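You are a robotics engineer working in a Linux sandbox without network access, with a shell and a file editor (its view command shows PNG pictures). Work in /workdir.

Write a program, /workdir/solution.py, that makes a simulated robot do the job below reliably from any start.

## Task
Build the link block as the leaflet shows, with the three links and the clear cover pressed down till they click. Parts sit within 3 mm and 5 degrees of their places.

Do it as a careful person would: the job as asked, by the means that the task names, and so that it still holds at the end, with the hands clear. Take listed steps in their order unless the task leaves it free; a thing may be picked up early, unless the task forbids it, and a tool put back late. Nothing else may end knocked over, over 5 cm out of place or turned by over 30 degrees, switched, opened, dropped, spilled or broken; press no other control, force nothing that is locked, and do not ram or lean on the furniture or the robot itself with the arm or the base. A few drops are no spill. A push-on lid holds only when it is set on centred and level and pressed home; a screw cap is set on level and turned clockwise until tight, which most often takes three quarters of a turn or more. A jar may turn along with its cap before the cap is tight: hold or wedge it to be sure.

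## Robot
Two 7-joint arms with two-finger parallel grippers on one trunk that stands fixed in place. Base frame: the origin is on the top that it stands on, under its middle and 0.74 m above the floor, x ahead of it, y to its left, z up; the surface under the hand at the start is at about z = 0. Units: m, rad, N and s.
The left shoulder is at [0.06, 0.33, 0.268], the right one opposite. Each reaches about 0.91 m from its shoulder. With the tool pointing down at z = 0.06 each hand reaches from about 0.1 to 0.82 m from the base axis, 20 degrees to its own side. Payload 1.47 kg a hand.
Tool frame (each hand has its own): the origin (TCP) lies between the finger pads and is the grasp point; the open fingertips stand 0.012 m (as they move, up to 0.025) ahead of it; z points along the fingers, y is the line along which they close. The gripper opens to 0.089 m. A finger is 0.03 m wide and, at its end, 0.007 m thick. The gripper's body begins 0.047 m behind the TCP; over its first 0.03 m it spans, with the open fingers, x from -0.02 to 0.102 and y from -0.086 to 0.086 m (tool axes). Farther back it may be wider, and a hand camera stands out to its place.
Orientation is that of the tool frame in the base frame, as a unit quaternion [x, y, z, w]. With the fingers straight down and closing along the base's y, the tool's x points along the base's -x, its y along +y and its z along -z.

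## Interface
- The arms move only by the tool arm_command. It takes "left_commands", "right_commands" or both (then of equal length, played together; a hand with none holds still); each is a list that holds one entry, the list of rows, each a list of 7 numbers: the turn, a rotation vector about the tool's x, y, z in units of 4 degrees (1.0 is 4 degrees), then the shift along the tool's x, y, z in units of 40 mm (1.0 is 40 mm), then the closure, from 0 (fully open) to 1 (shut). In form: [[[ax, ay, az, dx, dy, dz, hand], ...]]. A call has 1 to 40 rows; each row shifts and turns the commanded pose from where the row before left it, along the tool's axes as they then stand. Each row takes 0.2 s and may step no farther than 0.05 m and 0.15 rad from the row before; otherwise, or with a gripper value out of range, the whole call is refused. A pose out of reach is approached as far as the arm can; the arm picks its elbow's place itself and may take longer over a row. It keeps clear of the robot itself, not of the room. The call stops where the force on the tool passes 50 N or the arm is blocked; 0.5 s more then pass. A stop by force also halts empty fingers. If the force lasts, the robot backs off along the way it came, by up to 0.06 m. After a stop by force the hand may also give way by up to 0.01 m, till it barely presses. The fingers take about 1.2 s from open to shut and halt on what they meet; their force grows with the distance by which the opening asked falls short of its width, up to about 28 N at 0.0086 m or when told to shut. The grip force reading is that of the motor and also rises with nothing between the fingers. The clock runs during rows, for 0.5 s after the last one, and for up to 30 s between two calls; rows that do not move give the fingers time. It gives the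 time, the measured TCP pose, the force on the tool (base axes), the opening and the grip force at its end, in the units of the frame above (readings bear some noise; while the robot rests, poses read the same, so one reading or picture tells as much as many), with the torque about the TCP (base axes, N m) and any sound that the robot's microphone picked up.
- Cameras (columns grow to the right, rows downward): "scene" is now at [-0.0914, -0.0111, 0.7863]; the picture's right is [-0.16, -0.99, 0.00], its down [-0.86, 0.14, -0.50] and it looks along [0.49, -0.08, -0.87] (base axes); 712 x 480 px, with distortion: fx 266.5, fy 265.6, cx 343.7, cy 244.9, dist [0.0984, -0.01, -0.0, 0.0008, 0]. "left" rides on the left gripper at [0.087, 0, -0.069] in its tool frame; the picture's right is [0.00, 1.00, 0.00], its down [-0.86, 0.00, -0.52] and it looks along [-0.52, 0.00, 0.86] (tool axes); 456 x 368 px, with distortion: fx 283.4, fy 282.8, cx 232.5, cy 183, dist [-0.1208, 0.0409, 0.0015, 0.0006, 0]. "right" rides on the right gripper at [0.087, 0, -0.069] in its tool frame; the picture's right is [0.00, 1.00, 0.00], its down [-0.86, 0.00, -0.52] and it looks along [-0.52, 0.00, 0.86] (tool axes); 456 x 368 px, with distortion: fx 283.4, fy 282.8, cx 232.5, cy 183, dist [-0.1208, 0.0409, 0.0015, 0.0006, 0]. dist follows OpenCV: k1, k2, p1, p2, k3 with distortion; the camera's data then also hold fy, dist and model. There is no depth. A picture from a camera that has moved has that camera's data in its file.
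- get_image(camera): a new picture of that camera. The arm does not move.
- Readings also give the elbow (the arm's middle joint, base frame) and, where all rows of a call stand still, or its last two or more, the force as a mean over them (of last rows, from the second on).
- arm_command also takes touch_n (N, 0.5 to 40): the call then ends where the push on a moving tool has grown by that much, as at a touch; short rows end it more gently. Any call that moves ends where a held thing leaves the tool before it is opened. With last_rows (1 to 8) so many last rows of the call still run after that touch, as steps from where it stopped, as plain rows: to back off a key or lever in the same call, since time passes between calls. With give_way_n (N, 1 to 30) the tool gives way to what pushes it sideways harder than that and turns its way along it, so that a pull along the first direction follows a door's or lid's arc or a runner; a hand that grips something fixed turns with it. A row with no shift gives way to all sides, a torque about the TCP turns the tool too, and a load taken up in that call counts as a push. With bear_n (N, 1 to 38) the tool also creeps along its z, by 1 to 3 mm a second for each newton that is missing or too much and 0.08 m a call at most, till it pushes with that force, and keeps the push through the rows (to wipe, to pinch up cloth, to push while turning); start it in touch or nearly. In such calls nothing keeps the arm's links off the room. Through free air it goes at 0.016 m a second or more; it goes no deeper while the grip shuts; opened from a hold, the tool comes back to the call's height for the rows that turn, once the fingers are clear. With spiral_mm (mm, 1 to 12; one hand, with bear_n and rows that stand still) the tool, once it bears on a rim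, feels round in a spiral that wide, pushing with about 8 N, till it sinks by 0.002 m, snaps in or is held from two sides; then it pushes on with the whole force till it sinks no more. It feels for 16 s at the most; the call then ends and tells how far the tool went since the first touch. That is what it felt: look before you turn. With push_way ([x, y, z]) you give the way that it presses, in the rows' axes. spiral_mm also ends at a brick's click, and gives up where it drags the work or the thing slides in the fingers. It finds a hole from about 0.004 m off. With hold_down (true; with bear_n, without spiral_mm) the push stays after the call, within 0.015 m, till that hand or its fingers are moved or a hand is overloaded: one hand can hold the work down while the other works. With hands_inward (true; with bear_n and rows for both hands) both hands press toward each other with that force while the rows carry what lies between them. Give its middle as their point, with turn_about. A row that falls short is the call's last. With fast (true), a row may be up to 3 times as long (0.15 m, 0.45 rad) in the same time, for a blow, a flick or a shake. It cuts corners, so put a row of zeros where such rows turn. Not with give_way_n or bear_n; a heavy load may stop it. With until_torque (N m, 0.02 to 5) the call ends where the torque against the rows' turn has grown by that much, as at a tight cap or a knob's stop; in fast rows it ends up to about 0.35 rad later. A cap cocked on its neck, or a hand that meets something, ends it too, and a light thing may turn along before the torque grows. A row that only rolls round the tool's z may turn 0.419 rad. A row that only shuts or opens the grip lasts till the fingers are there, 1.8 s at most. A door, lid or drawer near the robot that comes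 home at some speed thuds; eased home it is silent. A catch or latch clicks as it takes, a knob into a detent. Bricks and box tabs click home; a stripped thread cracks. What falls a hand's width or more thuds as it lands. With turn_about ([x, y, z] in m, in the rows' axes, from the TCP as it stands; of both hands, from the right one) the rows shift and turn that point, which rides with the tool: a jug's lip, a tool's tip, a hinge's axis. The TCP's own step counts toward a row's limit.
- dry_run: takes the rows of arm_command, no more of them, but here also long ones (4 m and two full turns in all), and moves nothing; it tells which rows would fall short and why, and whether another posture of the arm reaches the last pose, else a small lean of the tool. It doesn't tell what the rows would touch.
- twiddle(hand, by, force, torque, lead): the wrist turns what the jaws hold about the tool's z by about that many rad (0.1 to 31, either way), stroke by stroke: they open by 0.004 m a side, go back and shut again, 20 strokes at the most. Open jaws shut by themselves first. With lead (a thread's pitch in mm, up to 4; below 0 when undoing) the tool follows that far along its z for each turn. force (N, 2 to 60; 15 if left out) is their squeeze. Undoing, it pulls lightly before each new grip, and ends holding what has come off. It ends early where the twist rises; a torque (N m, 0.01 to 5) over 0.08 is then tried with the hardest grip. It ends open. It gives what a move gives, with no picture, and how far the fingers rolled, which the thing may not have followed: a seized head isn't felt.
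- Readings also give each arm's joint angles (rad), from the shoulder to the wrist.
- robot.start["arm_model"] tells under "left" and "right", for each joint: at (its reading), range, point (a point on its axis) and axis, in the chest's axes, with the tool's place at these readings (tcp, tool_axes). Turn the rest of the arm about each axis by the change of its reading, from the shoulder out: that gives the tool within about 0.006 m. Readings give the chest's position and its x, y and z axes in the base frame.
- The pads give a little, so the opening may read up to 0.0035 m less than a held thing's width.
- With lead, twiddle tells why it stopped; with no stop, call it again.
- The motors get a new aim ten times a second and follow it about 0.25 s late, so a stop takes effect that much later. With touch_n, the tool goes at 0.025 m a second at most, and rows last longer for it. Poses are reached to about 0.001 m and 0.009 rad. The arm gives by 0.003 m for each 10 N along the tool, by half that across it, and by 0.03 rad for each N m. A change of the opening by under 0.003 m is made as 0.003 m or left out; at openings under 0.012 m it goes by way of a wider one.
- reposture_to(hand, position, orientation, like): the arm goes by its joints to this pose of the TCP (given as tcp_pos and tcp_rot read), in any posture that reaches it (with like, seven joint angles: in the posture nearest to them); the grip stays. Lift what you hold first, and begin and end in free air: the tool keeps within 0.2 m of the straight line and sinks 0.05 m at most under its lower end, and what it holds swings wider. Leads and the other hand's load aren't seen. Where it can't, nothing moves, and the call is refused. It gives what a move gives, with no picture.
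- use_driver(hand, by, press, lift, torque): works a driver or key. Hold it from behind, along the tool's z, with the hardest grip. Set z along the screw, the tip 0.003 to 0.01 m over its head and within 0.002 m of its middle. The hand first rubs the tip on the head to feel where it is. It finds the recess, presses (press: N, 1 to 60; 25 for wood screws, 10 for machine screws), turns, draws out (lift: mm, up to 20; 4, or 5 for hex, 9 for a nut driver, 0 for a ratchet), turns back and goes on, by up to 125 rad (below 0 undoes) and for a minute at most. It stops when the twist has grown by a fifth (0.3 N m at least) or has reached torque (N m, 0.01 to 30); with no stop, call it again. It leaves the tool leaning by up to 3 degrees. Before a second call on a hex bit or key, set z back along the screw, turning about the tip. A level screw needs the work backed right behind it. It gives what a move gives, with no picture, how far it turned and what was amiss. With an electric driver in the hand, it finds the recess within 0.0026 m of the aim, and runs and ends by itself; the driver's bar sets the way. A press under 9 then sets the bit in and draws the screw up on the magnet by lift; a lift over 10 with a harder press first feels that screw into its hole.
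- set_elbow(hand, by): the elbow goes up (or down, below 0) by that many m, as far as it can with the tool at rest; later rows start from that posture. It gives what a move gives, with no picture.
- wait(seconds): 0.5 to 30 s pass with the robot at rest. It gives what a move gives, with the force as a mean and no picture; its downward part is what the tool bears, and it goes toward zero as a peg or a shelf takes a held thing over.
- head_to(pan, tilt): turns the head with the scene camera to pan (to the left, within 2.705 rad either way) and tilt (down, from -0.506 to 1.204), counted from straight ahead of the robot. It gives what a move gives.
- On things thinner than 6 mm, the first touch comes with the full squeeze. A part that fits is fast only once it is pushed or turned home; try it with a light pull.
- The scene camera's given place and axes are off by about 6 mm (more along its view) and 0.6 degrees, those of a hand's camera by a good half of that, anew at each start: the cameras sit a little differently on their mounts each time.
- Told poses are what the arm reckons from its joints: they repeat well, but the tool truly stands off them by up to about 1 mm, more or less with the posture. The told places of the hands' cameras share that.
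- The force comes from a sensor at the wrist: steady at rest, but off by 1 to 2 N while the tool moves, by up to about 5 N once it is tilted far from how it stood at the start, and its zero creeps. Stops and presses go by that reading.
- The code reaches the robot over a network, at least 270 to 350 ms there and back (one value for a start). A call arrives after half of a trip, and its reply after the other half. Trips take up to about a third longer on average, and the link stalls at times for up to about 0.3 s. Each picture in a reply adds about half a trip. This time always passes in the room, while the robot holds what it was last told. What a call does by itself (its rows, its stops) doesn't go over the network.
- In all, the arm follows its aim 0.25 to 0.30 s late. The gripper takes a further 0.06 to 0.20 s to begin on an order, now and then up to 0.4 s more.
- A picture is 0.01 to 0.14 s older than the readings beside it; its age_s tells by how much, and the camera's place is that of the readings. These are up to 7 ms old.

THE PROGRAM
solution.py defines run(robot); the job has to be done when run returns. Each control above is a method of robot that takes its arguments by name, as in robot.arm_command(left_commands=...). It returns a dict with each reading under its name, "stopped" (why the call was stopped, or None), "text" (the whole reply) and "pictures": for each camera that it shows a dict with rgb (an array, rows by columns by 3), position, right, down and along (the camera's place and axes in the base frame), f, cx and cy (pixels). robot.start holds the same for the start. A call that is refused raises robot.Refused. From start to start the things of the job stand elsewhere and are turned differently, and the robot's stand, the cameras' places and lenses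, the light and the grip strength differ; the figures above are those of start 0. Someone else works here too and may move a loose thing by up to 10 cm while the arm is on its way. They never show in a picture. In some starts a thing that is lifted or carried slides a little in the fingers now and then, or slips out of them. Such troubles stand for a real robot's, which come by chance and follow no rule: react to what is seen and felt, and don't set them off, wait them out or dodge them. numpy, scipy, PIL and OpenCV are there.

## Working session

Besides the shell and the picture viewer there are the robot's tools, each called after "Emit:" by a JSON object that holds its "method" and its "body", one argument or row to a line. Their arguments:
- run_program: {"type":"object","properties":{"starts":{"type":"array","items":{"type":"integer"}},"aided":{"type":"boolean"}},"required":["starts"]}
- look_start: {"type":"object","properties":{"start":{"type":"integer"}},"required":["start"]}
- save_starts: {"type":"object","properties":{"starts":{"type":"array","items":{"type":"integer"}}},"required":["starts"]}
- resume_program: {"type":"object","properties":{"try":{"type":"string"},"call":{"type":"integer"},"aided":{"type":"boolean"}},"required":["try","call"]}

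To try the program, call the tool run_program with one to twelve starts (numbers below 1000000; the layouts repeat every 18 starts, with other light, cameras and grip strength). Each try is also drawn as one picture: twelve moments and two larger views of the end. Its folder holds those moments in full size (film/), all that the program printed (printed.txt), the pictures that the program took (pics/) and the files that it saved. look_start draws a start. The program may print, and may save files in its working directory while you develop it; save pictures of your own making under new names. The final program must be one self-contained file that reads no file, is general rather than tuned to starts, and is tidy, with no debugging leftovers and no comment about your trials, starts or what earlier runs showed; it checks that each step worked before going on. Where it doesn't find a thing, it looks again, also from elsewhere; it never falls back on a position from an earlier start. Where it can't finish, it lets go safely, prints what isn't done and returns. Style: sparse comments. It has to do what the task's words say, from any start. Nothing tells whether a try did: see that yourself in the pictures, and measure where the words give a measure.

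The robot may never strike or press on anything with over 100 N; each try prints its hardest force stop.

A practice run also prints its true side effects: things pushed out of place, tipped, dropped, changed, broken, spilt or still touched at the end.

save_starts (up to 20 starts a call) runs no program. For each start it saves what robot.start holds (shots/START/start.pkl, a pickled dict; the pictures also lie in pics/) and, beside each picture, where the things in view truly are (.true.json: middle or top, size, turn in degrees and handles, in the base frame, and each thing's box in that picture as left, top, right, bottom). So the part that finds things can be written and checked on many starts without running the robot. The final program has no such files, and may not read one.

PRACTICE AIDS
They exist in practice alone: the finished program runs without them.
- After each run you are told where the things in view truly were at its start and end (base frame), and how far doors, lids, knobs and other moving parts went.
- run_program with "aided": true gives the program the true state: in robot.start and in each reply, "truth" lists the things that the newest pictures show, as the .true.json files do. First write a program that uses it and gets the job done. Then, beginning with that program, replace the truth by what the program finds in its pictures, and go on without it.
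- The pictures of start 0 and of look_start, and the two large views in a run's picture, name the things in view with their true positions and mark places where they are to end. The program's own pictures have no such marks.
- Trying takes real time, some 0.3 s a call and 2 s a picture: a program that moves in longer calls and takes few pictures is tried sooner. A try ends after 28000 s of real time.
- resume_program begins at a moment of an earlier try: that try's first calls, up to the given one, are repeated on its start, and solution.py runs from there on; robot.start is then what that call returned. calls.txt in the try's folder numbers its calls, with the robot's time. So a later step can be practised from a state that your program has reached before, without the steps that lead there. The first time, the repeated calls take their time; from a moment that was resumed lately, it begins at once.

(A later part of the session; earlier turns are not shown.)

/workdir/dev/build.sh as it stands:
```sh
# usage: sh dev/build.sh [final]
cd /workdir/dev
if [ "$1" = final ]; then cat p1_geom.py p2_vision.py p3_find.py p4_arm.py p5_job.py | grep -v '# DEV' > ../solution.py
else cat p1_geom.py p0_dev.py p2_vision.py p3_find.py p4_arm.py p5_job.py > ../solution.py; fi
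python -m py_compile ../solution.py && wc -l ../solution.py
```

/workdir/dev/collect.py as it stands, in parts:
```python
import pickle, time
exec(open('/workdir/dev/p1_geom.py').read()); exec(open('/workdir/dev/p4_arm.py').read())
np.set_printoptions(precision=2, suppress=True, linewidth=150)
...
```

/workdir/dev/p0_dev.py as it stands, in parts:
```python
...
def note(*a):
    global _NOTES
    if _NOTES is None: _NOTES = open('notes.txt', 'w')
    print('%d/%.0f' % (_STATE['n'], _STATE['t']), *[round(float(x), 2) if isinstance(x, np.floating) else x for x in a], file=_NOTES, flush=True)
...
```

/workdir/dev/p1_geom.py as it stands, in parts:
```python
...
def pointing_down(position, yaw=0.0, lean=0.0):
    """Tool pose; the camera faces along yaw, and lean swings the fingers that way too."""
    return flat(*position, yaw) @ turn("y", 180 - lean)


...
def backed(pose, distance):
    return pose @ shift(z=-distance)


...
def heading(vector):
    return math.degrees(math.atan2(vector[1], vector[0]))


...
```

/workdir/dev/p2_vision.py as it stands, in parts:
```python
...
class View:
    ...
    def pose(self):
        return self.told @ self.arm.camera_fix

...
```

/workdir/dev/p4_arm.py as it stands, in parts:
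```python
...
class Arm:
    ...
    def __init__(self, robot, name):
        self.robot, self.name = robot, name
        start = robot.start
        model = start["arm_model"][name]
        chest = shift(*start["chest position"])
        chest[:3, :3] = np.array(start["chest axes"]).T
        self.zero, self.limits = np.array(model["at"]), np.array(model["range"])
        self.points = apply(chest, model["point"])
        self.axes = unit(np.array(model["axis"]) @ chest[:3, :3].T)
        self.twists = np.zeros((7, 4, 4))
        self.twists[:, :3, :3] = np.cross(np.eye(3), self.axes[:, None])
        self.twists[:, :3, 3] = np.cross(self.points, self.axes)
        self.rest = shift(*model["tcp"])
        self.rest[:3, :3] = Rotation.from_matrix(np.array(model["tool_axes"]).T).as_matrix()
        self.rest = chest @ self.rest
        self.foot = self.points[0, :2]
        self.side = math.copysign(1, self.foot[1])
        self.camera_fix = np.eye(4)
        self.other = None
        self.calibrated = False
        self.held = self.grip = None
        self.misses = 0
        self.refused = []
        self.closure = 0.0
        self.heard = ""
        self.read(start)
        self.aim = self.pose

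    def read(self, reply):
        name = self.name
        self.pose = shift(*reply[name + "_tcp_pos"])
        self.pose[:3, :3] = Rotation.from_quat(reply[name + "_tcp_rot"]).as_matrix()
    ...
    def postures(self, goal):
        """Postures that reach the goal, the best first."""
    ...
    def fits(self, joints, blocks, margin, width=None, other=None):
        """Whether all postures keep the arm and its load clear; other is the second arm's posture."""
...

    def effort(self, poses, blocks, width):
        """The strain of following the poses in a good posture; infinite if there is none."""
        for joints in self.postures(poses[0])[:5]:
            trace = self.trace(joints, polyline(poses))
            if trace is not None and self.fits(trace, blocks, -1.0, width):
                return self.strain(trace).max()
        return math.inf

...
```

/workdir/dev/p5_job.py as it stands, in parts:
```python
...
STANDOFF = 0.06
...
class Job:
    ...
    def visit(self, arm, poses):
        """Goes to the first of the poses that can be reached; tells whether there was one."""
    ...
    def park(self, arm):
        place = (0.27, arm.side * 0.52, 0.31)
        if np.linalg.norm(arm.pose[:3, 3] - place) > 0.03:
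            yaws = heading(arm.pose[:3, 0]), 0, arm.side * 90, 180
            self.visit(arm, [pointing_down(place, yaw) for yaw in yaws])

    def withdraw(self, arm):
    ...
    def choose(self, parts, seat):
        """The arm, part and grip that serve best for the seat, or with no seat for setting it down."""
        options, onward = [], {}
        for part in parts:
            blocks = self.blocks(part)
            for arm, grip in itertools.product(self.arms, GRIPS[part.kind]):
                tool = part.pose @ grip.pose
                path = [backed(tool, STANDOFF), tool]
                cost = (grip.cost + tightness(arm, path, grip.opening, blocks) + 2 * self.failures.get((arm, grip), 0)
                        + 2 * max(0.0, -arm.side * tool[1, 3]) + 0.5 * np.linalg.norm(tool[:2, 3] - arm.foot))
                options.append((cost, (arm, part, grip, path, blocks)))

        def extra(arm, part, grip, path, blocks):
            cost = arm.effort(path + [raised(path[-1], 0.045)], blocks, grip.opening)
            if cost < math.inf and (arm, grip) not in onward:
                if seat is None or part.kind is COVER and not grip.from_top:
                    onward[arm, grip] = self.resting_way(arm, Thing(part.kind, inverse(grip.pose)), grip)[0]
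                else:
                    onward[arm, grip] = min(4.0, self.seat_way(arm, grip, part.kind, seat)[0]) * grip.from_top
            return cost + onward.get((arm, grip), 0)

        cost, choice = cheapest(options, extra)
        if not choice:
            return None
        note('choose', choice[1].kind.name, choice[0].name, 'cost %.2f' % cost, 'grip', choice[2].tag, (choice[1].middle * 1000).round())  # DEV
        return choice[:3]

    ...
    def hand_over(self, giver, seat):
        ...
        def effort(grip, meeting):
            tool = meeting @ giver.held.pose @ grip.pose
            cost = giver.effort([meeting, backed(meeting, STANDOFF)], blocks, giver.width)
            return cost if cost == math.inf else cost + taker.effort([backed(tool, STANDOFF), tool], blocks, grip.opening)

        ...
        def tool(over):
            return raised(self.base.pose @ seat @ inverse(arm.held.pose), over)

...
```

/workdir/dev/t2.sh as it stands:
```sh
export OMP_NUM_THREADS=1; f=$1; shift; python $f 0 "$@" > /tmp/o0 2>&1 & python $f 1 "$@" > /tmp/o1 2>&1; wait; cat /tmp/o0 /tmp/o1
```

```bash
cd /workdir; python dev/t_c.py "[11]" | head -12; tail -3 tmp/fake/notes11.txt
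```

```text
from [216.  250.  108.3] [0.0, 0.0, -1.0] [0.77, 0.68, 0.69, 1.61, -0.48, 1.03, -0.3] {}
to [144.1 -64.5 137.5] [0.0, -0.0, -1.0]
  lifts 1
   [1.17, -0.56, 0.1, 2.82, 0.07, 0.88, -0.64] True {} {'other': -47.9}
   [1.16, -0.56, 0.11, 2.82, 0.08, 0.88, -0.65] True {} {'other': -46.9}
   [1.34, -0.56, -0.08, 2.82, -0.06, 0.88, -0.54] True {} {'other': -63.4}
   [1.11, -0.56, 0.17, 2.82, 0.11, 0.88, -0.68] True {} {'other': -42.7}
   [1.35, -0.56, -0.09, 2.82, -0.06, 0.88, -0.54] True {} {'other': -63.6}
   [1.45, -0.56, -0.19, 2.82, -0.13, 0.88, -0.48] True {} {'other': -72.6}
51/127   seated (0.0 0.0 0.0|0.0 0.0 0.0) 1 False
51/127 choose terminal right cost 0.85 grip T16- [216. 250.  29.]
58/144   grip w 16.4 (-0.0 -0.0 0.0|0.0 -0.0 0.0) [0 0 0]
```

```bash
cd /workdir; python - <<'E'
s=open('dev/p4_arm.py').read()
s=s.replace('''    def effort(self, poses, blocks, width):''','''    def effort(self, poses, blocks, width, alone=True):''')
s=s.replace('''            if trace is not None and self.fits(trace, blocks, -1.0, width):''','''            if trace is not None and self.fits(trace, blocks, -1.0, width, self.other.parked if alone else None):''')
s=s.replace('''        self.aim = self.pose

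    def read''','''        self.aim = self.pose
        self.parking = 0.3, 0.57 * self.side, 0.32
        self.parked = self.postures(pointing_down(self.parking))[0]

    def read''')
open('dev/p4_arm.py','w').write(s)
s=open('dev/p5_job.py').read()
s=s.replace('''        place = (0.27, arm.side * 0.52, 0.31)
        if np.linalg.norm(arm.pose[:3, 3] - place) > 0.03:
            yaws = heading(arm.pose[:3, 0]), 0, arm.side * 90, 180
            self.visit(arm, [pointing_down(place, yaw) for yaw in yaws])
''','''        if np.linalg.norm(arm.pose[:3, 3] - arm.parking) > 0.03:
            yaws = heading(-arm.pose[:3, 0]), 0, arm.side * 90, 180
            self.visit(arm, [pointing_down(arm.parking, yaw) for yaw in yaws])
''')
s=s.replace("+ 2 * max(0.0, -arm.side * tool[1, 3])","+ 8 * max(0.0, -arm.side * tool[1, 3] - 0.03)")
s=s.replace('''blocks, giver.width)
            return cost if cost == math.inf else cost + taker.effort([backed(tool, STANDOFF), tool], blocks, grip.opening)''','''blocks, giver.width, False)
            if cost < math.inf:
                cost += taker.effort([backed(tool, STANDOFF), tool], blocks, grip.opening, False)
            return cost''')
open('dev/p5_job.py','w').write(s)
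E
python - <<'E'
exec(open('/workdir/dev/p1_geom.py').read())
P=pointing_down((0,0,0),30); print(P.round(2), heading(P[:3,0]))
E
sh dev/build.sh; sh dev/t2.sh dev/fake.py 2>&1 | grep -v "is built" | uniq | cut -c1-260
```

```text
[[-0.87 -0.5   0.    0.  ]
 [-0.5   0.87  0.    0.  ]
 [-0.    0.   -1.    0.  ]
 [ 0.    0.    0.    1.  ]] -150.0
1553 ../solution.py
0 cpu 7 sim 452 swings 13 tL:T16+ tL:T16+ tL:T16+ tL:T16+ tL:T16-/15 tL:S14+ tR:T16- lL:T14+ lL:S62+ lR:T14+ lL:S44+/30 lL:S62+ lR:T14- bR:T4+ bR:T4- cR:T27-/55 cR:T27+ []
2 cpu 9 sim 389 swings 4 tL:T16- tL:T16+ tL:T16-/-30 tL:T16-/-30 tL:T16-/-30 tL:T14+/-30 lL:T14- lL:T14- lL:S62+ lR:T14+ bR:T4+/-15 bR:T4+/-15 cL:T27+/-45 cL:T27+ []
4 cpu 8 sim 416 swings 7 tL:T16- tL:T16- tL:T16+/15 tL:T16+/15 tL:T16+/30 tL:T16+ lL:T14+ lL:S62+ lR:T14+ lL:S62+ lR:T14+ bR:T4+ bR:T4- cR:T27-/45 cR:T27+ []
6 cpu 8 sim 404 swings 10 tL:T16+ tL:T16+/-15 tL:T16+/-30 tL:T16+/-38 tL:T16+/-38 tL:T14-/-30 lL:T14- lL:T14- lL:S62- lR:T14+/-15 bR:T4+/-15 bR:T4-/15 cR:T27+/-45 cR:T27+ []
8 cpu 8 sim 428 swings 8 tL:T16+ tL:T16+ tL:T16- tL:T16+ tL:T16+ tL:T16+/15 lL:T14+ lL:S62+ lR:T14+ lL:S62+ lR:T14+ bR:T4+ bR:T4- cR:T27+/-45 cR:T27+ []
10 cpu 12 sim 445 swings 13 tL:T16- tL:T16+ tL:T16- tL:T16-/15 tL:T16-/30 tL:T16+/30 lL:T14+ lL:T14+/-15 lL:S44+ lR:T14+ bR:T4+ bR:T4- cR:B2-/-35 cR:T27-/45 cR:T27+ []
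12 cpu 7 sim 335 swings 8 tL:T16+ tL:T16- tL:T16+/-15 tL:T16+/30 tL:T16-/15 tL:T16+ lL:T14- lL:T14- lL:T14+ bR:T4-/15 bR:T4-/15 cR:T27+ []
14 cpu 9 sim 442 swings 8 tL:T16+ tL:T16+ tL:T16- tL:T16- tL:T16+ tL:T16+/15 lL:T14+ lL:S62+/-30 lR:T14+ lL:S44-/15 lR:T14+ bR:T4+ bR:T4- cR:T27-/55 cR:T27+ []
16 cpu 8 sim 441 swings 11 tL:T16+ tL:T16- tL:T16+ tL:T16+ tL:T16+o7 tL:T16+ lL:T14+ lR:S62+ lL:T14+ lR:S62+/-15 lL:T14- bR:T4-/30 bR:T4+/-30 cR:T27+/-45 cR:T27- []
1 cpu 8 sim 426 swings 12 tL:T16+ tL:T16+ tL:T16+ tL:T16- tL:T16-/-30 tL:T16-/38 lL:T14+ lL:S62+ lR:T14- lR:S44+ lL:T14+ bR:T4+ bR:T4+/-15 cR:T27-/45 cR:T27- []
3 cpu 10 sim 422 swings 8 tL:T16+ tL:T16+ tL:T16+ tL:T16+ tL:T16-/-30 tL:T14-/38 lL:T14+ lL:T14- lL:S62+ lR:T14+ bR:T4+/-15 bR:T4-/15 cR:B2+/-35 cR:T27-/-45 cR:T27+ []
5 cpu 8 sim 372 swings 8 tL:T16- tL:T16+ tL:T16+ tL:T16+ tL:T16- tL:T16-/-30 lL:T14+ lL:T14+ lL:S62+ lR:T14+ bR:T4+ bR:T4- cR:T27-/55 cR:T27- []
7 cpu 9 sim 469 swings 11 tL:T16+ tL:T16+ tL:T16+ tL:T16- tL:T16-/15 tL:T16+/15 lL:T14+ lL:S62+ lR:T14+ lL:S62-/-30 lR:S62- lL:T14+/15 bR:T4- bR:T4- cR:T27+/-45 cR:T27+ []
9 cpu 9 sim 404 swings 10 tL:T16+ tL:T16+ tL:T16+/15 tL:T16+/15 tL:T16+/30 tL:T16-/30 lL:T14+ lL:T14+ lL:B3-/-15 lR:T14+ bR:T4-/15 cR:T27+/-45 bR:T4- cL:T27- []
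11 cpu 9 sim 398 swings 13 tL:T16+ tL:T16-/-15 tL:T16-/-15 tL:T16+/-30 tL:T16+/-30 tL:T16+/-38o12 lL:T14+ lL:T14+/-15 lL:S62- lR:T14+/15 bR:T4-/30 bR:T4-/30 cR:T27+/-45 cR:T27+ []
13 cpu 11 sim 448 swings 16 tR:T16- tL:T16+ tL:T16+ tR:T16+ tL:T12+ tL:T12+ lL:T14+ lL:T14+ lL:S44+ lR:T14+ bR:T4+ bR:T4-/15 cR:B2-/-35 cR:T27+/-45 cR:T27+ []
15 cpu 7 sim 397 swings 7 tL:T16- tL:T16+ tL:T16- tL:T16+ tL:T16+o-7 tL:T16- lL:T14+ lL:S62- lR:T14+/15 lL:S44- lR:T14+ bR:T4- bR:T4- cR:T27+/-45 cR:T27- []
17 cpu 11 sim 434 swings 19 tL:T16+ tL:T16+ tL:T16- tL:T16+ tL:T16+/15 tL:T16+ lL:T14+ lL:T14+ lL:S62+ lR:T14+ bR:T4- bR:T4-/15 cR:B2-/-35 cR:T27-/45 cR:T27+ []
```

Emit:
{"method": "run_program", "body": {
  "starts": [48,41,36,39]
}}

```text
start 48: the program ran to its end; ended at 586 s after 299 calls; force stops 0; side effects: links fork is still touched; picture: runs/014_start48/film.png
truly, at the start (base frame, m): link block base middle [0.321, -0.112, 0.014], turned 54.0 degrees; large fork terminal middle [0.212, 0.275, 0.029], turned 20.0 degrees; large fork terminal middle [0.166, 0.234, 0.025], turned -90.0 degrees; large fork terminal middle [0.172, 0.194, 0.025], turned 78.0 degrees; large fork terminal middle [0.266, 0.275, 0.029], turned -167.0 degrees; large fork terminal middle [0.317, 0.341, 0.025], turned -43.0 degrees; large fork terminal middle [0.389, 0.216, 0.025], turned -175.0 degrees; blue barrier middle [0.255, -0.329, 0.041], turned -97.0 degrees; blue barrier middle [0.245, -0.418, 0.041], turned -97.0 degrees; copper link middle [0.336, 0.275, 0.022], turned -90.0 degrees; copper link middle [0.336, 0.201, 0.022], turned -90.0 degrees; copper link middle [0.336, 0.126, 0.022], turned -90.0 degrees; clear cover middle [0.355, -0.387,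 0.071], turned -97.0 degrees; link block leaflet middle [0.538, -0.142, 0.133], turned -90.0 degrees; black parts board middle [0.28, 0.2, 0.009], turned -90.0 degrees; black parts board middle [0.301, -0.381, 0.009], turned -97.0 degrees
truly, at the end (base frame, m): link block base middle [0.319, -0.111, 0.014], turned 53.0 degrees; large fork terminal middle [0.305, -0.166, 0.037], turned 143.0 degrees; large fork terminal middle [0.166, 0.235, 0.31], turned -90.0 degrees; large fork terminal middle [0.336, -0.124, 0.037], turned 143.0 degrees; large fork terminal middle [0.333, -0.056, 0.037], turned 143.0 degrees; large fork terminal middle [0.301, -0.098, 0.037], turned -37.0 degrees; large fork terminal middle [0.27, -0.139, 0.037], turned 143.0 degrees; blue barrier middle [0.255, -0.329, 0.041], turned -97.0 degrees; blue barrier middle [0.245, -0.418, 0.041], turned -97.0 degrees; copper link middle [0.335, 0.275, 0.022], turned -90.0 degrees; copper link middle [0.335, 0.201, 0.022], turned -90.0 degrees; copper link middle [0.335, 0.125, 0.022], turned -90.0 degrees; clear cover middle [0.355, -0.387, 0.071], turned -97.0 degrees; duster middle [0.271, -0.634, 0.017], its own corners [[0.335, -0.704, 0.001], [0.371, -0.627, 0.009], [0.18, -0.589, 0.001], [0.209, -0.726, 0.001]], 27% lying open; black parts board middle [0.279, 0.2, 0.009], turned -90.0 degrees; black parts board middle [0.301, -0.381, 0.009], turned -97.0 degrees
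truly, parts that move: door lever turns from 0 (shut) to 40 (open) degrees: -0 at the start, -0 to -0 on the way, -0 at the end
terminal: the left hand finds no clear way
terminal: the left hand finds no clear way
terminal: the left hand finds no clear way
terminal: the left hand finds no clear way
terminal: the left hand finds no clear way
terminal: the left hand finds no clear way
terminal: the left hand finds no clear way
terminal: the left hand finds no clear way
Not fitted: terminal, link, link, link, barrier, barrier, cover

start 41: the program ran to its end; ended at 763 s after 370 calls; force stops 0; side effects: none; picture: runs/014_start41/film.png
truly, at the start (base frame, m): link block base middle [0.282, -0.136, 0.014], turned -80.0 degrees; large fork terminal middle [0.216, 0.162, 0.025], turned -63.0 degrees; large fork terminal middle [0.221, 0.096, 0.025], turned -63.0 degrees; large fork terminal middle [0.262, 0.075, 0.029], turned -84.0 degrees; large fork terminal middle [0.442, 0.16, 0.025], turned 29.0 degrees; large fork terminal middle [0.231, 0.294, 0.025], turned 39.0 degrees; large fork terminal middle [0.346, 0.008, 0.025], turned 74.0 degrees; blue barrier middle [0.294, -0.374, 0.041], turned -90.0 degrees; blue barrier middle [0.293, -0.464, 0.041], turned -90.0 degrees; copper link middle [0.409, 0.305, 0.007], turned 86.0 degrees; copper link middle [0.386, 0.151, 0.022], turned -90.0 degrees; copper link middle [0.386, 0.075, 0.022], turned -90.0 degrees; clear cover middle [0.436, -0.492, 0.062], turned 51.0 degrees; black parts board middle [0.33, 0.15, 0.009], turned -90.0 degrees; link block leaflet middle [0.589, -0.112, 0.133], turned -95.0 degrees; black parts board middle [0.345, -0.42, 0.009], turned -90.0 degrees
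truly, at the end (base frame, m): link block base middle [0.283, -0.136, 0.014], turned -80.0 degrees; large fork terminal middle [0.261, -0.139, 0.037], turned 10.0 degrees; large fork terminal middle [0.295, -0.081, 0.037], turned 10.0 degrees; large fork terminal middle [0.304, -0.132, 0.037], turned -170.0 degrees; large fork terminal middle [0.313, -0.183, 0.037], turned 10.0 degrees; large fork terminal middle [0.27, -0.191, 0.037], turned 10.0 degrees; large fork terminal middle [0.252, -0.088, 0.037], turned 10.0 degrees; blue barrier middle [0.288, -0.161, 0.049], turned -80.0 degrees; blue barrier middle [0.279, -0.109, 0.049], turned -80.0 degrees; copper link middle [0.292, -0.187, 0.066], turned -80.0 degrees; copper link middle [0.274, -0.085, 0.066], turned -80.0 degrees; copper link middle [0.283, -0.136, 0.066], turned -80.0 degrees; clear cover middle [0.283, -0.136, 0.062], turned -80.0 degrees; duster middle [0.321, -0.684, 0.017], its own corners [[0.385, -0.753, 0.001], [0.421, -0.677, 0.009], [0.231, -0.639, 0.001], [0.26, -0.776, 0.001]], 27% lying open; black parts board middle [0.345, -0.42, 0.009], turned -90.0 degrees
barrier: the barrier is not where it was
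The link block is built.

start 36: the program ran to its end; ended at 623 s after 318 calls; force stops 0; side effects: none; picture: runs/014_start36/film.png
truly, at the start (base frame, m): link block base middle [0.303, -0.146, 0.014], turned -122.0 degrees; large fork terminal middle [0.326, 0.293, 0.025], turned 135.0 degrees; large fork terminal middle [0.355, 0.011, 0.025], turned -170.0 degrees; large fork terminal middle [0.215, 0.164, 0.025], turned -179.0 degrees; large fork terminal middle [0.444, 0.214, 0.025], turned -167.0 degrees; large fork terminal middle [0.316, 0.15, 0.029], turned 109.0 degrees; large fork terminal middle [0.439, 0.322, 0.008], turned -25.0 degrees; blue barrier middle [0.314, -0.384, 0.041], turned -91.0 degrees; blue barrier middle [0.312, -0.474, 0.041], turned -91.0 degrees; copper link middle [0.187, 0.313, 0.007], turned -77.0 degrees; copper link middle [0.386, 0.151, 0.022], turned -90.0 degrees; copper link middle [0.455, 0.031, 0.007], turned -16.0 degrees; clear cover middle [0.428, -0.476, 0.062], turned 91.0 degrees; link block leaflet middle [0.603, -0.146, 0.133], turned -90.0 degrees; black parts board middle [0.33, 0.15, 0.009], turned -90.0 degrees; black parts board middle [0.365, -0.431, 0.009], turned -91.0 degrees
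truly, at the end (base frame, m): link block base middle [0.302, -0.144, 0.014], turned -120.0 degrees; large fork terminal middle [0.309, -0.088, 0.037], turned 150.0 degrees; large fork terminal middle [0.295, -0.2, 0.037], turned 150.0 degrees; large fork terminal middle [0.283, -0.133, 0.037], turned 150.0 degrees; large fork terminal middle [0.321, -0.155, 0.037], turned 150.0 degrees; large fork terminal middle [0.257, -0.178, 0.037], turned 149.0 degrees; blue barrier middle [0.29, -0.166, 0.049], turned -120.0 degrees; blue barrier middle [0.316, -0.122, 0.049], turned -120.0 degrees; copper link middle [0.276, -0.189, 0.066], turned 60.0 degrees; copper link middle [0.328, -0.099, 0.066], turned -120.0 degrees; copper link middle [0.302, -0.144, 0.066], turned -120.0 degrees; clear cover middle [0.302, -0.144, 0.061], turned 60.0 degrees; duster middle [0.321, -0.684, 0.017], its own corners [[0.385, -0.753, 0.001], [0.421, -0.677, 0.009], [0.231, -0.639, 0.001], [0.26, -0.776, 0.001]], 27% lying open; black parts board middle [0.365, -0.431, 0.009], turned -91.0 degrees
The link block is built.

start 39: the program ran to its end; ended at 680 s after 349 calls; force stops 0; side effects: none; picture: runs/014_start39/film.png
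truly, at the start (base frame, m): link block base middle [0.253, -0.088, 0.014], turned -113.0 degrees; large fork terminal middle [0.212, 0.275, 0.029], turned 20.0 degrees; large fork terminal middle [0.161, 0.06, 0.025], turned 54.0 degrees; large fork terminal middle [0.344, 0.344, 0.025], turned -157.0 degrees; large fork terminal middle [0.167, 0.292, 0.025], turned -88.0 degrees; large fork terminal middle [0.395, 0.338, 0.025], turned 45.0 degrees; large fork terminal middle [0.266, 0.125, 0.029], turned -132.0 degrees; blue barrier middle [0.228, -0.324, 0.041], turned -90.0 degrees; blue barrier middle [0.228, -0.414, 0.041], turned -90.0 degrees; copper link middle [0.147, 0.236, 0.007], turned -178.0 degrees; copper link middle [0.336, 0.201, 0.022], turned -90.0 degrees; copper link middle [0.336, 0.126, 0.022], turned -90.0 degrees; clear cover middle [0.448, -0.299, 0.054], turned 115.0 degrees; link block leaflet middle [0.559, -0.031, 0.133], turned -91.0 degrees; black parts board middle [0.28, 0.2, 0.009], turned -90.0 degrees; black parts board middle [0.28, -0.37, 0.009], turned -90.0 degrees
truly, at the end (base frame, m): link block base middle [0.251, -0.087, 0.014], turned -113.0 degrees; large fork terminal middle [0.231, -0.078, 0.037], turned -23.0 degrees; large fork terminal middle [0.292, -0.047, 0.037], turned 158.0 degrees; large fork terminal middle [0.211, -0.126, 0.037], turned 158.0 degrees; large fork terminal middle [0.251, -0.03, 0.037], turned -23.0 degrees; large fork terminal middle [0.252, -0.143, 0.037], turned 158.0 degrees; blue barrier middle [0.242, -0.11, 0.049], turned -113.0 degrees; blue barrier middle [0.262, -0.063, 0.049], turned -113.0 degrees; copper link middle [0.231, -0.135, 0.066], turned 68.0 degrees; copper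 link middle [0.271, -0.039, 0.066], turned -113.0 degrees; copper link middle [0.251, -0.087, 0.066], turned -112.0 degrees; clear cover middle [0.251, -0.087, 0.061], turned 67.0 degrees; duster middle [0.271, -0.634, 0.017], its own corners [[0.335, -0.704, 0.001], [0.371, -0.627, 0.009], [0.181, -0.589, 0.001], [0.21, -0.726, 0.001]], 27% lying open; black parts board middle [0.28, -0.37, 0.009], turned -90.0 degrees; door lever middle [0.722, 0.712, 0.281], turned to -0.0 degrees (shut 0.0, open 40.0)
truly, parts that move: door lever turns from 0 (shut) to 40 (open) degrees: -0 at the start, -0 to -0 on the way, -0 at the end
cover: the right hand finds no clear way
The link block is built.
```

```bash
cd /workdir; cut -c1-200 runs/014_start48/notes.txt | head -90
```

```text
24/58 large [('leaflet', 0.82), ('board', 0.87), ('board', 0.73), ('base', 0.7)]
30/74 calibrated right [-1.2  2.8  7.2] [0.16, 0.02, 0.12] 3 (np.float64(0.7767639295332195), 1304)
37/91 calibrated left [-1.4  2.3  2.9] [0.12, 0.02, -0.3] 3 (np.float64(0.787190375631118), 1323)
37/91 label 2.39
37/91 survey [('t', np.float64(1.62), [318.0, 341.0, 25.0], 0), ('t', np.float64(1.58), [267.0, 275.0, 29.0], 0), ('t', np.float64(1.56), [172.0, 194.0, 25.0], 0), ('t', np.float64(1.55), [213.0, 275.
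37/91 choose terminal left cost 0.18 grip T16+ [389. 216.  25.]
40/122   part (0.4 -0.5 0.0|0.0 0.0 -1.1) 1.54
43/128   grip w 16.3 (-0.6 0.0 0.5|0.1 0.0 0.0) [ 0.3 -0.2  0.4]
45/129   hold (-0.4 0.0 -0.1|-0.0 -0.1 0.0) [  0.5 118. ] 1.07
47/133   hold (-0.3 0.0 -0.4|-0.0 -0.0 0.0) [  0.6 118. ] 1.27
47/133   base (0.3 -0.8 0.0|0.0 0.0 0.1) [  0.8 419. ]
49/136   above False (0.2 -0.9 -0.6|-0.1 -0.1 0.2)
50/138   touch -0.2 (0.3 -0.7 -0.2|-0.2 0.1 -0.3) [-0.9  2.   6.7]
54/142   base (0.2 -0.2 0.0|0.0 0.0 -0.0) [  0.8 429. ]
54/142   seated (0.0 0.0 -0.0|0.0 0.0 0.1) 1.44 False
54/142 choose terminal left cost 0.50 grip T16- [318. 341.  25.]
57/151   part (0.2 -0.6 0.0|0.0 0.0 -0.4) 1.51
60/157   grip w 16.0 (0.2 -0.2 -0.1|0.1 -0.1 0.1) [-0.1 -0.3  0.6]
62/158   hold (-0.4 0.0 -0.3|0.0 0.4 -0.0) [  0.4 117. ] 1.12
64/165   hold (-0.4 -0.0 -0.2|0.0 0.1 0.0) [  0.5 117. ] 1.16
64/165   base (-0.3 0.0 0.0|0.0 0.0 0.0) [  0.8 412. ]
66/170   above False (-0.3 0.3 0.3|-0.1 0.0 -0.3)
67/172   touch -0.2 (0.2 -0.1 -0.2|-0.0 0.2 -0.3) [-1.3  0.6  0.8]
70/174   base (-0.1 -0.1 0.0|0.0 0.0 -0.0) [  0.8 418. ]
70/174   seated (0.0 0.0 0.1|0.0 0.0 -0.0) 1.44 False
70/174 choose terminal left cost 0.74 grip T16-/-15 [267. 275.  29.]
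73/184   part (-0.0 -0.6 0.0|0.0 0.0 1.3) 1.56
76/190   grip w 16.0 (0.1 0.5 -0.1|-0.3 -0.2 0.0) [ 0.5 -0.1  0.4]
78/191   hold (-0.1 0.0 -0.3|-0.0 0.2 -0.0) [  0.5 120. ] 1.22
80/194   hold (-0.5 0.0 -0.6|-0.0 0.3 -0.0) [  0.3 119. ] 1.09
80/194   base (0.2 -0.1 0.0|0.0 0.0 0.1) [  0.8 290. ]
82/198   above False (0.6 0.3 0.4|0.1 0.1 0.1)
83/200   touch -0.4 (-0.5 -0.8 -0.4|0.1 -0.2 -0.1) [-1.9  0.6  6.8]
87/204   base (-0.1 -0.1 0.0|0.0 0.0 -0.0) [  0.8 273. ]
87/204   seated (0.0 0.0 0.2|0.0 0.0 0.6) 1.34 False
87/204 choose terminal left cost 1.57 grip T16+/30 [213. 275.  29.]
90/211   part (-0.2 -0.6 0.0|0.0 0.0 -4.2) 1.63
93/216   grip w 16.3 (-0.1 0.3 -0.7|-0.1 0.4 -0.2) [-0.1  0.3  0.5]
95/218   hold (-0.3 0.0 0.2|0.0 0.4 -0.0) [  0.6 100. ] 1.36
97/223   hold (0.3 -0.0 0.3|0.0 0.1 -0.0) [ 0.7 98. ] 1.45
97/223   base (-0.6 0.7 0.0|0.0 0.0 -0.1) [  0.9 218. ]
99/227   above False (-1.6 -0.4 -0.3|-0.2 0.2 -0.1)
100/228   touch 12.5 (-0.6 -0.5 12.5|-0.0 -0.3 -0.1) [-0.3 -0.2 -0.9]
101/247   spiral -1.4 (-2.2 0.4 -1.4|-0.2 0.1 -0.8) the left tool went since the first touch: [-0.0017, 0.0009, -0.0006]
105/251   base (-1.7 0.3 0.0|0.0 0.0 -1.0) [  0.8 215. ]
105/251   seated (0.0 0.0 -0.8|0.0 0.0 -0.4) 1.56 False
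105/251 choose terminal left cost 1.55 grip T16-/15 [172. 194.  25.]
108/258   part (-0.4 -0.9 0.0|0.0 0.0 0.3) 1.61
111/263   grip w 16.0 (-0.6 0.1 -0.7|0.2 0.0 -0.1) [-0.1 -0.5  0.5]
113/264   hold (0.3 -0.0 -0.1|0.0 0.6 -0.0) [  0.4 112. ] 1.17
115/272   hold (-0.5 0.0 -0.7|0.0 0.7 -0.0) [  0.4 112. ] 1.14
115/272   base (0.9 0.1 0.0|0.0 0.0 0.0) [  0.9 333. ]
117/276   above False (0.2 0.0 -0.4|-0.1 0.0 0.0)
118/277   touch 12.5 (-0.4 0.4 12.5|-0.1 0.0 0.0) [-0.1  0.1 -0.4]
119/281   spiral -0.4 (-0.7 0.2 -0.4|-0.2 -0.0 0.0) the left tool went since the first touch: [-0.0003, 0.0005, -0.0136] | stopped in row 1 (left hand): it sank and bears again, or is held from two si
122/284   base (-0.1 0.2 0.0|0.0 0.0 0.0) [  0.9 319. ]
122/284   seated (0.0 0.0 0.1|0.0 0.0 0.1) 1.56 False
122/284 choose terminal left cost 1.60 grip T16+ [166. 234.  25.]
126/291 REFUSED [0.34, -0.08, 0.42, 2.13, -1.47, 0.18, -0.47] [-0.03, -0.67, 0.45, 2.72, -2.83, -1.07, 1.78]
129/297   part (0.9 -0.8 0.0|0.0 0.0 -1.5) 1.53
132/302   grip w 16.3 (0.3 -0.6 0.3|0.0 0.0 0.4) [ 0.2 -0.1  0.3]
134/304   hold (0.2 -0.0 -0.2|0.0 0.1 -0.0) [  0.4 119. ] 1.17
135/304 REFUSED [-0.03, -0.49, 0.53, 2.84, -2.79, -0.76, 1.76] [0.44, -0.35, 0.28, 2.65, -1.39, 0.07, 1.02]
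137/306 REFUSED [0.0, -0.64, 0.45, 2.74, -2.83, -1.0, 1.77] [0.44, -0.43, 0.24, 2.6, -1.41, -0.05, 1.02]
139/307 REFUSED [0.08, -0.69, 0.35, 2.61, -2.9, -1.2, 1.84] [0.45, -0.26, 0.21, 2.26, -1.44, -0.08, 1.03]
141/309 REFUSED [0.05, -0.71, 0.33, 2.45, -2.93, -1.38, 1.83] [0.48, -0.26, 0.18, 2.18, -1.47, -0.16, 1.07]
143/311 REFUSED [0.05, -0.69, 0.3, 2.27, -2.96, -1.54, 1.85] [0.47, -0.25, 0.17, 2.09, -1.48, -0.24, 1.06]
143/311 TROUBLE the left hand finds no clear way
144/311 REFUSED [0.05, -0.69, 0.3, 2.27, -2.96, -1.54, 1.85] [0.32, -0.66, 0.19, 2.29, -1.35, -0.0, -0.02]
145/311 REFUSED [0.05, -0.69, 0.3, 2.27, -2.96, -1.54, 1.85] [0.07, -0.75, 0.04, 2.32, -1.5, 0.11, -0.36]
146/311 REFUSED [0.05, -0.69, 0.3, 2.27, -2.96, -1.54, 1.85] [-0.21, -0.71, 0.16, 2.36, -1.56, -0.05, 1.8]
147/311 REFUSED [0.05, -0.69, 0.3, 2.27, -2.96, -1.54, 1.85] [0.4, -0.62, 0.2, 2.27, -1.54, -0.07, 1.65]
148/311 REFUSED [0.05, -0.69, 0.3, 2.27, -2.96, -1.54, 1.85] [0.02, -0.83, 0.15, 2.39, -1.53, -0.05, 1.22]
149/311 REFUSED [0.05, -0.69, 0.3, 2.27, -2.96, -1.54, 1.85] [-0.27, -0.59, 0.08, 2.25, -1.51, -0.07, -0.22]
150/311 REFUSED [0.05, -0.69, 0.3, 2.27, -2.96, -1.54, 1.85] [-0.32, -0.58, 0.11, 2.25, -1.5, -0.07, 2.12]
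151/311 REFUSED [0.05, -0.69, 0.3, 2.27, -2.96, -1.54, 1.85] [-0.27, -0.59, 0.08, 2.25, -1.51, -0.07, -0.22]
152/311 REFUSED [0.05, -0.69, 0.3, 2.27, -2.96, -1.54, 1.85] [-0.32, -0.58, 0.11, 2.25, -1.5, -0.07, 0.55]
162/338 large [('leaflet', 0.82), ('board', 0.75), ('board', 0.57), ('base', 0.71)]
162/338 survey [('l', np.float64(1.33), [335.0, 124.0, 26.0], 3), ('l', np.float64(1.14), [335.0, 202.0, 22.0], 0), ('l', np.float64(1.05), [335.0, 276.0, 22.0], 0), ('b', np.float64(1.68), [255.0, -3
164/346 REFUSED [0.05, -0.69, 0.3, 2.27, -2.96, -1.54, 1.85] [0.48, -0.26, 0.17, 2.09, -1.48, -0.24, 1.07]
164/346 TROUBLE the left hand finds no clear way
165/346 REFUSED [0.05, -0.69, 0.3, 2.27, -2.96, -1.54, 1.85] [0.49, -0.4, 0.17, 2.05, -1.44, 0.03, -0.47]
166/346 REFUSED [0.05, -0.69, 0.3, 2.27, -2.96, -1.54, 1.85] [0.03, -0.67, 0.29, 2.27, -1.43, 0.08, 2.3]
167/346 REFUSED [0.05, -0.69, 0.3, 2.27, -2.96, -1.54, 1.85] [0.01, -0.8, 0.17, 2.42, -1.54, -0.08, 1.41]
168/346 REFUSED [0.05, -0.69, 0.3, 2.27, -2.96, -1.54, 1.85] [0.45, -0.49, 0.19, 2.18, -1.49, -0.18, 1.08]
169/346 REFUSED [0.05, -0.69, 0.3, 2.27, -2.96, -1.54, 1.85] [0.12, -0.75, 0.18, 2.36, -1.42, -0.1, 0.73]
170/346 REFUSED [0.05, -0.69, 0.3, 2.27, -2.96, -1.54, 1.85] [-0.27, -0.59, 0.08, 2.25, -1.51, -0.07, -0.22]
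171/346 REFUSED [0.05, -0.69, 0.3, 2.27, -2.96, -1.54, 1.85] [-0.32, -0.58, 0.11, 2.25, -1.5, -0.07, 2.12]
172/346 REFUSED [0.05, -0.69, 0.3, 2.27, -2.96, -1.54, 1.85] [-0.27, -0.59, 0.08, 2.25, -1.51, -0.07, -0.22]
173/346 REFUSED [0.05, -0.69, 0.3, 2.27, -2.96, -1.54, 1.85] [-0.32, -0.58, 0.11, 2.25, -1.5, -0.07, 0.55]
```

```bash
cd /workdir; cut -c1-170 runs/014_start36/notes.txt | sed -n '48,200p'
```

```text
109/261   part (-0.2 -0.3 0.0|0.0 0.0 1.2) 1.65
112/266   grip w 16.4 (0.2 -0.0 0.3|0.1 0.2 -0.2) [-0.3  0.   0.1]
114/268   hold (0.3 -0.0 -0.2|-0.0 0.6 0.0) [  0.4 115. ] 1.11
116/271   hold (0.7 0.0 0.2|0.0 0.7 -0.0) [  0.5 115. ] 1.22
116/271   base (0.4 0.2 0.0|0.0 0.0 0.0) [  0.8 342. ]
118/276   above False (0.6 -0.1 0.0|0.2 0.1 -0.0)
119/278   touch -0.5 (0.2 -0.8 -0.5|-0.0 0.2 -0.1) [-1.8  1.5  8.3]
123/282   base (0.0 -0.0 0.0|0.0 0.0 0.1) [  0.8 339. ]
123/282   seated (0.0 0.0 -0.4|0.0 0.0 0.4) 1.64 False
123/282 choose terminal left cost 4.19 grip S14+ [440. 323.   7.]
126/287   part (0.4 0.3 0.0|-0.0 0.0 0.3) 1.38
129/293   grip w 14.8 (-0.2 0.0 -0.8|0.1 0.1 0.3) [-0.5  0.1  0.4]
131/294   hold (-0.3 -0.0 -0.3|0.0 0.8 0.0) [ 0.6 71. ] 1.46
131/294 meeting cost 0.46 grip T16- [360.   0. 300.] [0.0, -0.71, -0.71]
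133/301   hold (0.9 -0.0 0.9|0.0 -1.2 0.0) [ 0.6 70. ] 1.3
136/308   offered (1.2 1.2 0.9|-1.1 -0.2 -0.1) [  0.7 141. ]
139/314   grip w 16.1 (0.7 -1.0 -0.3|-0.0 -0.0 -0.0) [-1.5 -0.1  2. ]
142/316   hold (-0.1 -0.0 -0.2|0.0 0.4 -0.0) [  0.4 117. ] 1.13
145/322   hold (0.3 0.0 -0.0|0.0 -0.4 0.0) [  0.5 115. ] 1.3
145/322   base (-0.2 -1.0 0.0|0.0 0.0 -0.0) [  0.8 376. ]
147/326   above False (0.8 -0.2 0.3|-0.0 -0.0 0.0)
148/328   touch 1.1 (0.6 0.3 1.1|0.1 -0.1 0.2) [-0.5 -0.3  1.5]
151/331   base (0.1 0.0 0.0|0.0 0.0 -0.1) [  0.8 321. ]
151/331   seated (0.0 0.0 -0.3|0.0 0.0 -0.8) 1.41 False
151/331 choose link left cost 1.02 grip T14+ [387. 151.  22.]
157/346   part (-0.4 0.5 0.0|0.0 0.0 0.3) 1.4
160/352   grip w 14.0 (-0.1 -0.3 0.2|0.3 -0.2 -0.3) [-0.1 -1.7  0.5]
162/353   hold (0.1 0.0 -0.0|-0.0 1.9 0.0) [ 0.6 58. ] 0.85
165/356   hold (0.5 -0.0 0.5|-0.0 1.6 0.0) [ 0.2 58. ] 0.5
165/356   base (-0.1 0.9 0.0|0.0 0.0 0.0) [  0.8 379. ]
167/359   above False (0.6 -0.6 0.4|0.2 -0.3 -0.1)
168/361   touch 1.1 (-0.4 -0.5 1.1|0.2 -0.3 -0.1) [-0.2  0.   0.9]
169/363   press -0.0 [-4.9  7.3 21.3] snap
173/367   base (-0.2 0.0 0.0|0.0 0.0 -0.0) [  0.8 362. ]
173/367   seated (-0.0 0.3 0.0|0.0 0.0 0.0) 1.44 True
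173/367 choose link left cost 4.24 grip S62+ [456.  30.   7.]
176/372   part (-0.9 0.7 0.0|-0.0 -0.0 0.1) 1.49
179/378   grip w 61.9 (0.7 -0.4 -0.2|0.1 -0.1 0.1) [-0.4  0.4  0.3]
181/379   hold (0.0 0.0 -0.2|0.0 -1.3 -0.0) [  0.5 104. ] 1.14
181/379 meeting cost 0.39 grip T14+ [360.   0. 300.] [0.0, -0.71, -0.71]
183/388   hold (-0.5 -0.0 -1.4|-0.0 2.4 -0.0) [  0.7 104. ] 1.27
187/394   offered (0.3 0.5 0.5|0.2 0.0 0.2) [ 0.8 66. ]
190/400   grip w 14.0 (-0.3 -0.1 1.2|0.5 0.0 0.1) [-2.   0.6  3. ]
193/402   hold (-0.3 0.0 -0.3|0.0 0.2 0.0) [ 0.3 55. ] 0.52
197/409   hold (0.4 -0.0 -0.1|0.0 1.9 -0.0) [ 0.6 55. ] 0.92
197/409   base (0.5 -1.2 0.0|0.0 0.0 0.0) [  0.8 387. ]
199/413   above False (-0.4 -0.4 -0.2|-0.0 -0.1 0.0)
200/415   touch 1.0 (-0.0 0.9 1.0|-0.0 -0.1 0.0) [-1.6 -0.1  2.1]
201/417   press -0.1 [-11.7  -2.2  22. ] snap
205/422   base (-0.2 -0.1 0.0|0.0 0.0 -0.0) [  0.8 368. ]
205/422   seated (-0.0 0.0 0.0|0.0 0.0 0.0) 1.35 True
205/422 choose link left cost 6.22 grip S62-/30 [188. 313.   7.]
210/433   part (-0.2 -0.2 0.0|-0.0 -0.0 0.0) 1.42
213/439   grip w 61.9 (-0.1 -0.5 -0.5|-0.0 -0.2 0.2) [-0.5  0.4  0.1]
215/440   hold (-0.5 -0.0 0.7|0.0 0.2 -0.0) [ 0.6 93. ] 1.37
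215/440 meeting cost 0.60 grip T14+ [360.   0. 300.] [0.0, -0.87, -0.5]
217/447   hold (-1.9 0.0 -0.6|0.0 0.5 -0.0) [  0.7 110. ] 1.48
220/453   offered (-0.5 0.8 0.0|0.1 0.1 0.3) [ 0.8 75. ]
223/458   grip w 14.0 (-0.5 -0.4 0.8|0.2 -0.1 -0.2) [-1.4  0.6  3.7]
226/461   hold (-0.2 -0.0 0.1|-0.0 -0.2 0.0) [ 0.3 55. ] 0.43
229/468   hold (0.4 0.0 0.5|-0.0 1.7 -0.0) [ 0.6 55. ] 0.95
229/468   base (0.1 0.5 0.0|0.0 0.0 0.0) [  0.8 326. ]
231/472   above False (0.2 0.1 0.1|0.1 0.4 0.0)
232/474   touch 2.2 (0.2 0.5 2.2|-0.0 -0.1 0.0) [-1.  -0.2  1.4]
233/476   press 1.0 [-10.   -2.6  22. ] snap
237/480   base (-0.1 -0.2 0.0|0.0 0.0 -0.1) [  0.8 327. ]
237/480   seated (-0.0 -0.1 0.0|0.0 0.0 0.0) 1.34 True
237/480 choose barrier right cost 1.11 grip T4+ [ 312. -474.   41.]
241/488   part (0.0 0.2 0.0|0.0 0.0 0.7) 1.33
244/493   grip w 3.9 (-0.7 0.4 -0.5|0.3 -0.0 -0.0) [ 0.  -0.2  0.4]
246/494   hold (-0.3 -0.0 -0.0|-0.0 -0.2 0.0) [ 0.1 41. ] 0.84
249/502   hold (-0.5 -0.0 -0.1|0.0 0.2 -0.0) [ 0.5 40. ] 1.09
249/502   base (0.8 -0.4 0.0|0.0 0.0 0.0) [  0.8 354. ]
251/507   above False (-0.1 -0.2 -0.5|-0.1 -0.1 0.3)
252/509   touch -0.3 (0.3 1.2 -0.3|0.3 -0.2 -0.1) [-2.5 -0.5  7.5]
256/513   base (-0.2 0.2 0.0|0.0 0.0 -0.0) [  0.7 350. ]
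256/513   seated (0.0 0.0 0.4|0.0 0.0 0.1) 1.54 False
256/513 choose barrier right cost 1.24 grip T4+ [ 314. -383.   41.]
259/517   part (0.3 -0.1 0.0|0.0 0.0 1.0) 1.29
262/523   grip w 3.9 (-0.2 -0.0 0.3|0.1 -0.0 0.1) [-0.3 -0.4  0.6]
264/524   hold (0.1 0.0 0.1|0.0 0.1 0.0) [ 0.1 40. ] 0.78
266/527   hold (-0.6 -0.0 -0.0|-0.0 0.1 -0.0) [ 0.5 40. ] 1.12
266/527   base (0.3 -0.5 0.0|0.0 0.0 -0.0) [  0.8 294. ]
268/532   above False (-0.0 0.6 -0.2|0.0 0.1 -0.3)
269/534   touch 0.1 (0.1 0.7 0.1|0.2 -0.1 -0.2) [-0.6  0.8  1.1]
272/536   base (-0.5 0.3 0.0|0.0 0.0 -0.0) [  0.7 323. ]
272/536   seated (0.0 0.0 0.5|0.0 0.0 4.5) 0.72 False
272/536 choose cover right cost 7.61 grip T27-/55 [ 428. -478.   61.]
278/552   part (-0.6 0.2 0.1|-0.5 0.3 -0.1) 1.36
281/556   part (0.0 -0.1 0.4|-0.1 0.0 0.0) 1.35
284/562   grip w 28.1 (-0.1 0.5 -0.1|-0.1 -0.1 0.1) [-0.7 -0.2  0.4]
286/563   hold (-1.3 1.7 -0.3|-1.2 -1.2 -1.4) [  0.6 193. ] 1.17
286/563 set down right [ 365.5 -423.4  132.8] [-0.0, -0.82, -0.57]
288/568   hold (0.7 -0.3 -0.3|-0.0 0.1 0.4) [  0.5 205. ] 1.33
289/572   touch 1.0
291/574 choose cover right cost 0.29 grip T27+ [ 365. -432.   70.]
298/586   part (1.0 -1.7 0.8|-0.2 -0.3 0.1) 1.24
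301/593   part (0.2 0.1 -0.0|-0.0 -0.3 -0.1) 1.23
304/599   grip w 27.3 (-0.6 -0.1 -0.1|0.1 -0.3 0.1) [0.  0.3 0.9]
306/600   hold (0.1 1.6 -0.7|-1.8 0.2 0.0) [  0.6 233. ] 1.26
308/604   hold (-0.5 -1.0 0.1|1.1 -0.7 -0.8) [  0.4 232. ] 0.91
308/604   base (-0.1 0.0 0.0|0.0 0.0 0.0) [  0.9 213. ]
310/610   above False (-0.5 -0.2 -0.5|0.2 -0.2 0.2)
311/612   touch 2.0 (0.1 0.2 2.0|0.2 -0.2 0.2) [-0.6  0.4 -1.1]
312/614   press 0.7 [-10.1  -3.5  19.7] snap
316/618   base (-0.0 -0.0 0.0|0.0 0.0 -0.0) [  0.6 168. ]
316/618   seated (0.0 0.0 1.0|0.0 0.0 0.2) 1.32 True
```

```bash
cd /workdir; grep REFUSED runs/014_start48/log.txt | sed 's/.*REFUSED//' | sort | uniq -c | cut -c1-400; grep -B4 -A8 TROUBLE runs/014_start41/notes.txt | cut -c1-250; grep -B6 -A4 TROUBLE runs/014_start39/notes.txt | cut -c1-200; grep -c REFUSED runs/014*/notes.txt
```

```text
     80  it found no way there; nothing moved
256/497   hold (-0.0 -0.0 -0.0|-0.0 -0.3 0.0) [ 0.6 48. ] 1.21
257/501   touch 6.7
259/504 choose barrier right cost 1.29 grip T4+ [ 385. -200.   37.]
262/506   part (-0.4 0.1 0.0|0.0 0.0 -0.0) 0.82
262/506 TROUBLE the barrier is not where it was
288/566 large [('leaflet', 0.87), ('board', 0.84), ('board', 0.8), ('base', 0.53)]
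288/566 survey [('b', np.float64(1.52), [420.0, -200.0, 2.0], 90), ('c', np.float64(1.64), [437.0, -493.0, 62.0], 90)]
288/566 choose barrier right cost 4.66 grip S68- [ 420. -200.    2.]
291/580   part (-0.3 -0.4 0.0|-0.0 0.0 0.0) 1.5
294/587   grip w 68.0 (0.1 0.1 0.6|-0.3 0.2 0.3) [-0.5  0.6  1. ]
296/588   hold (0.4 0.0 -0.7|-0.0 0.6 -0.0) [ 0.8 71. ] 1.59
296/588 meeting cost 1.01 grip T4+ [360.   0. 300.] [0.0, 0.71, -0.71]
299/593   hold (-1.0 -0.0 -0.5|0.0 -1.4 0.0) [ 0.6 69. ] 1.35
261/486 choose cover right cost 11.22 grip B2+/35 [ 449. -299.   54.]
267/503   part (-0.2 0.6 1.0|-0.1 -0.2 -0.3) 1.24
271/510   part (-0.1 0.2 -0.1|-0.2 -0.1 0.5) 1.22
274/515   grip w 2.7 (-0.1 0.3 0.6|-0.1 -0.2 0.0) [-0.7  0.   0.5]
277/517   hold (-1.0 -0.6 0.2|-1.1 0.8 0.4) [  0.6 135. ] 1.28
277/517 set down right [ 362.4 -315.4   66.2] [0.0, -0.82, -0.57]
277/517 TROUBLE the right hand finds no clear way
299/577 large [('leaflet', 0.91), ('board', 0.88), ('board', 0.85), ('base', 0.47)]
299/577 survey []
299/577 set down right [ 361.5 -314.9   66.2] [0.0, -0.82, -0.57]
301/584   hold (-0.6 -0.3 -0.4|-0.7 1.6 0.6) [  0.5 116. ] 1.22
runs/014_start36/notes.txt:0
runs/014_start39/notes.txt:0
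runs/014_start41/notes.txt:0
runs/014_start48/notes.txt:80
```

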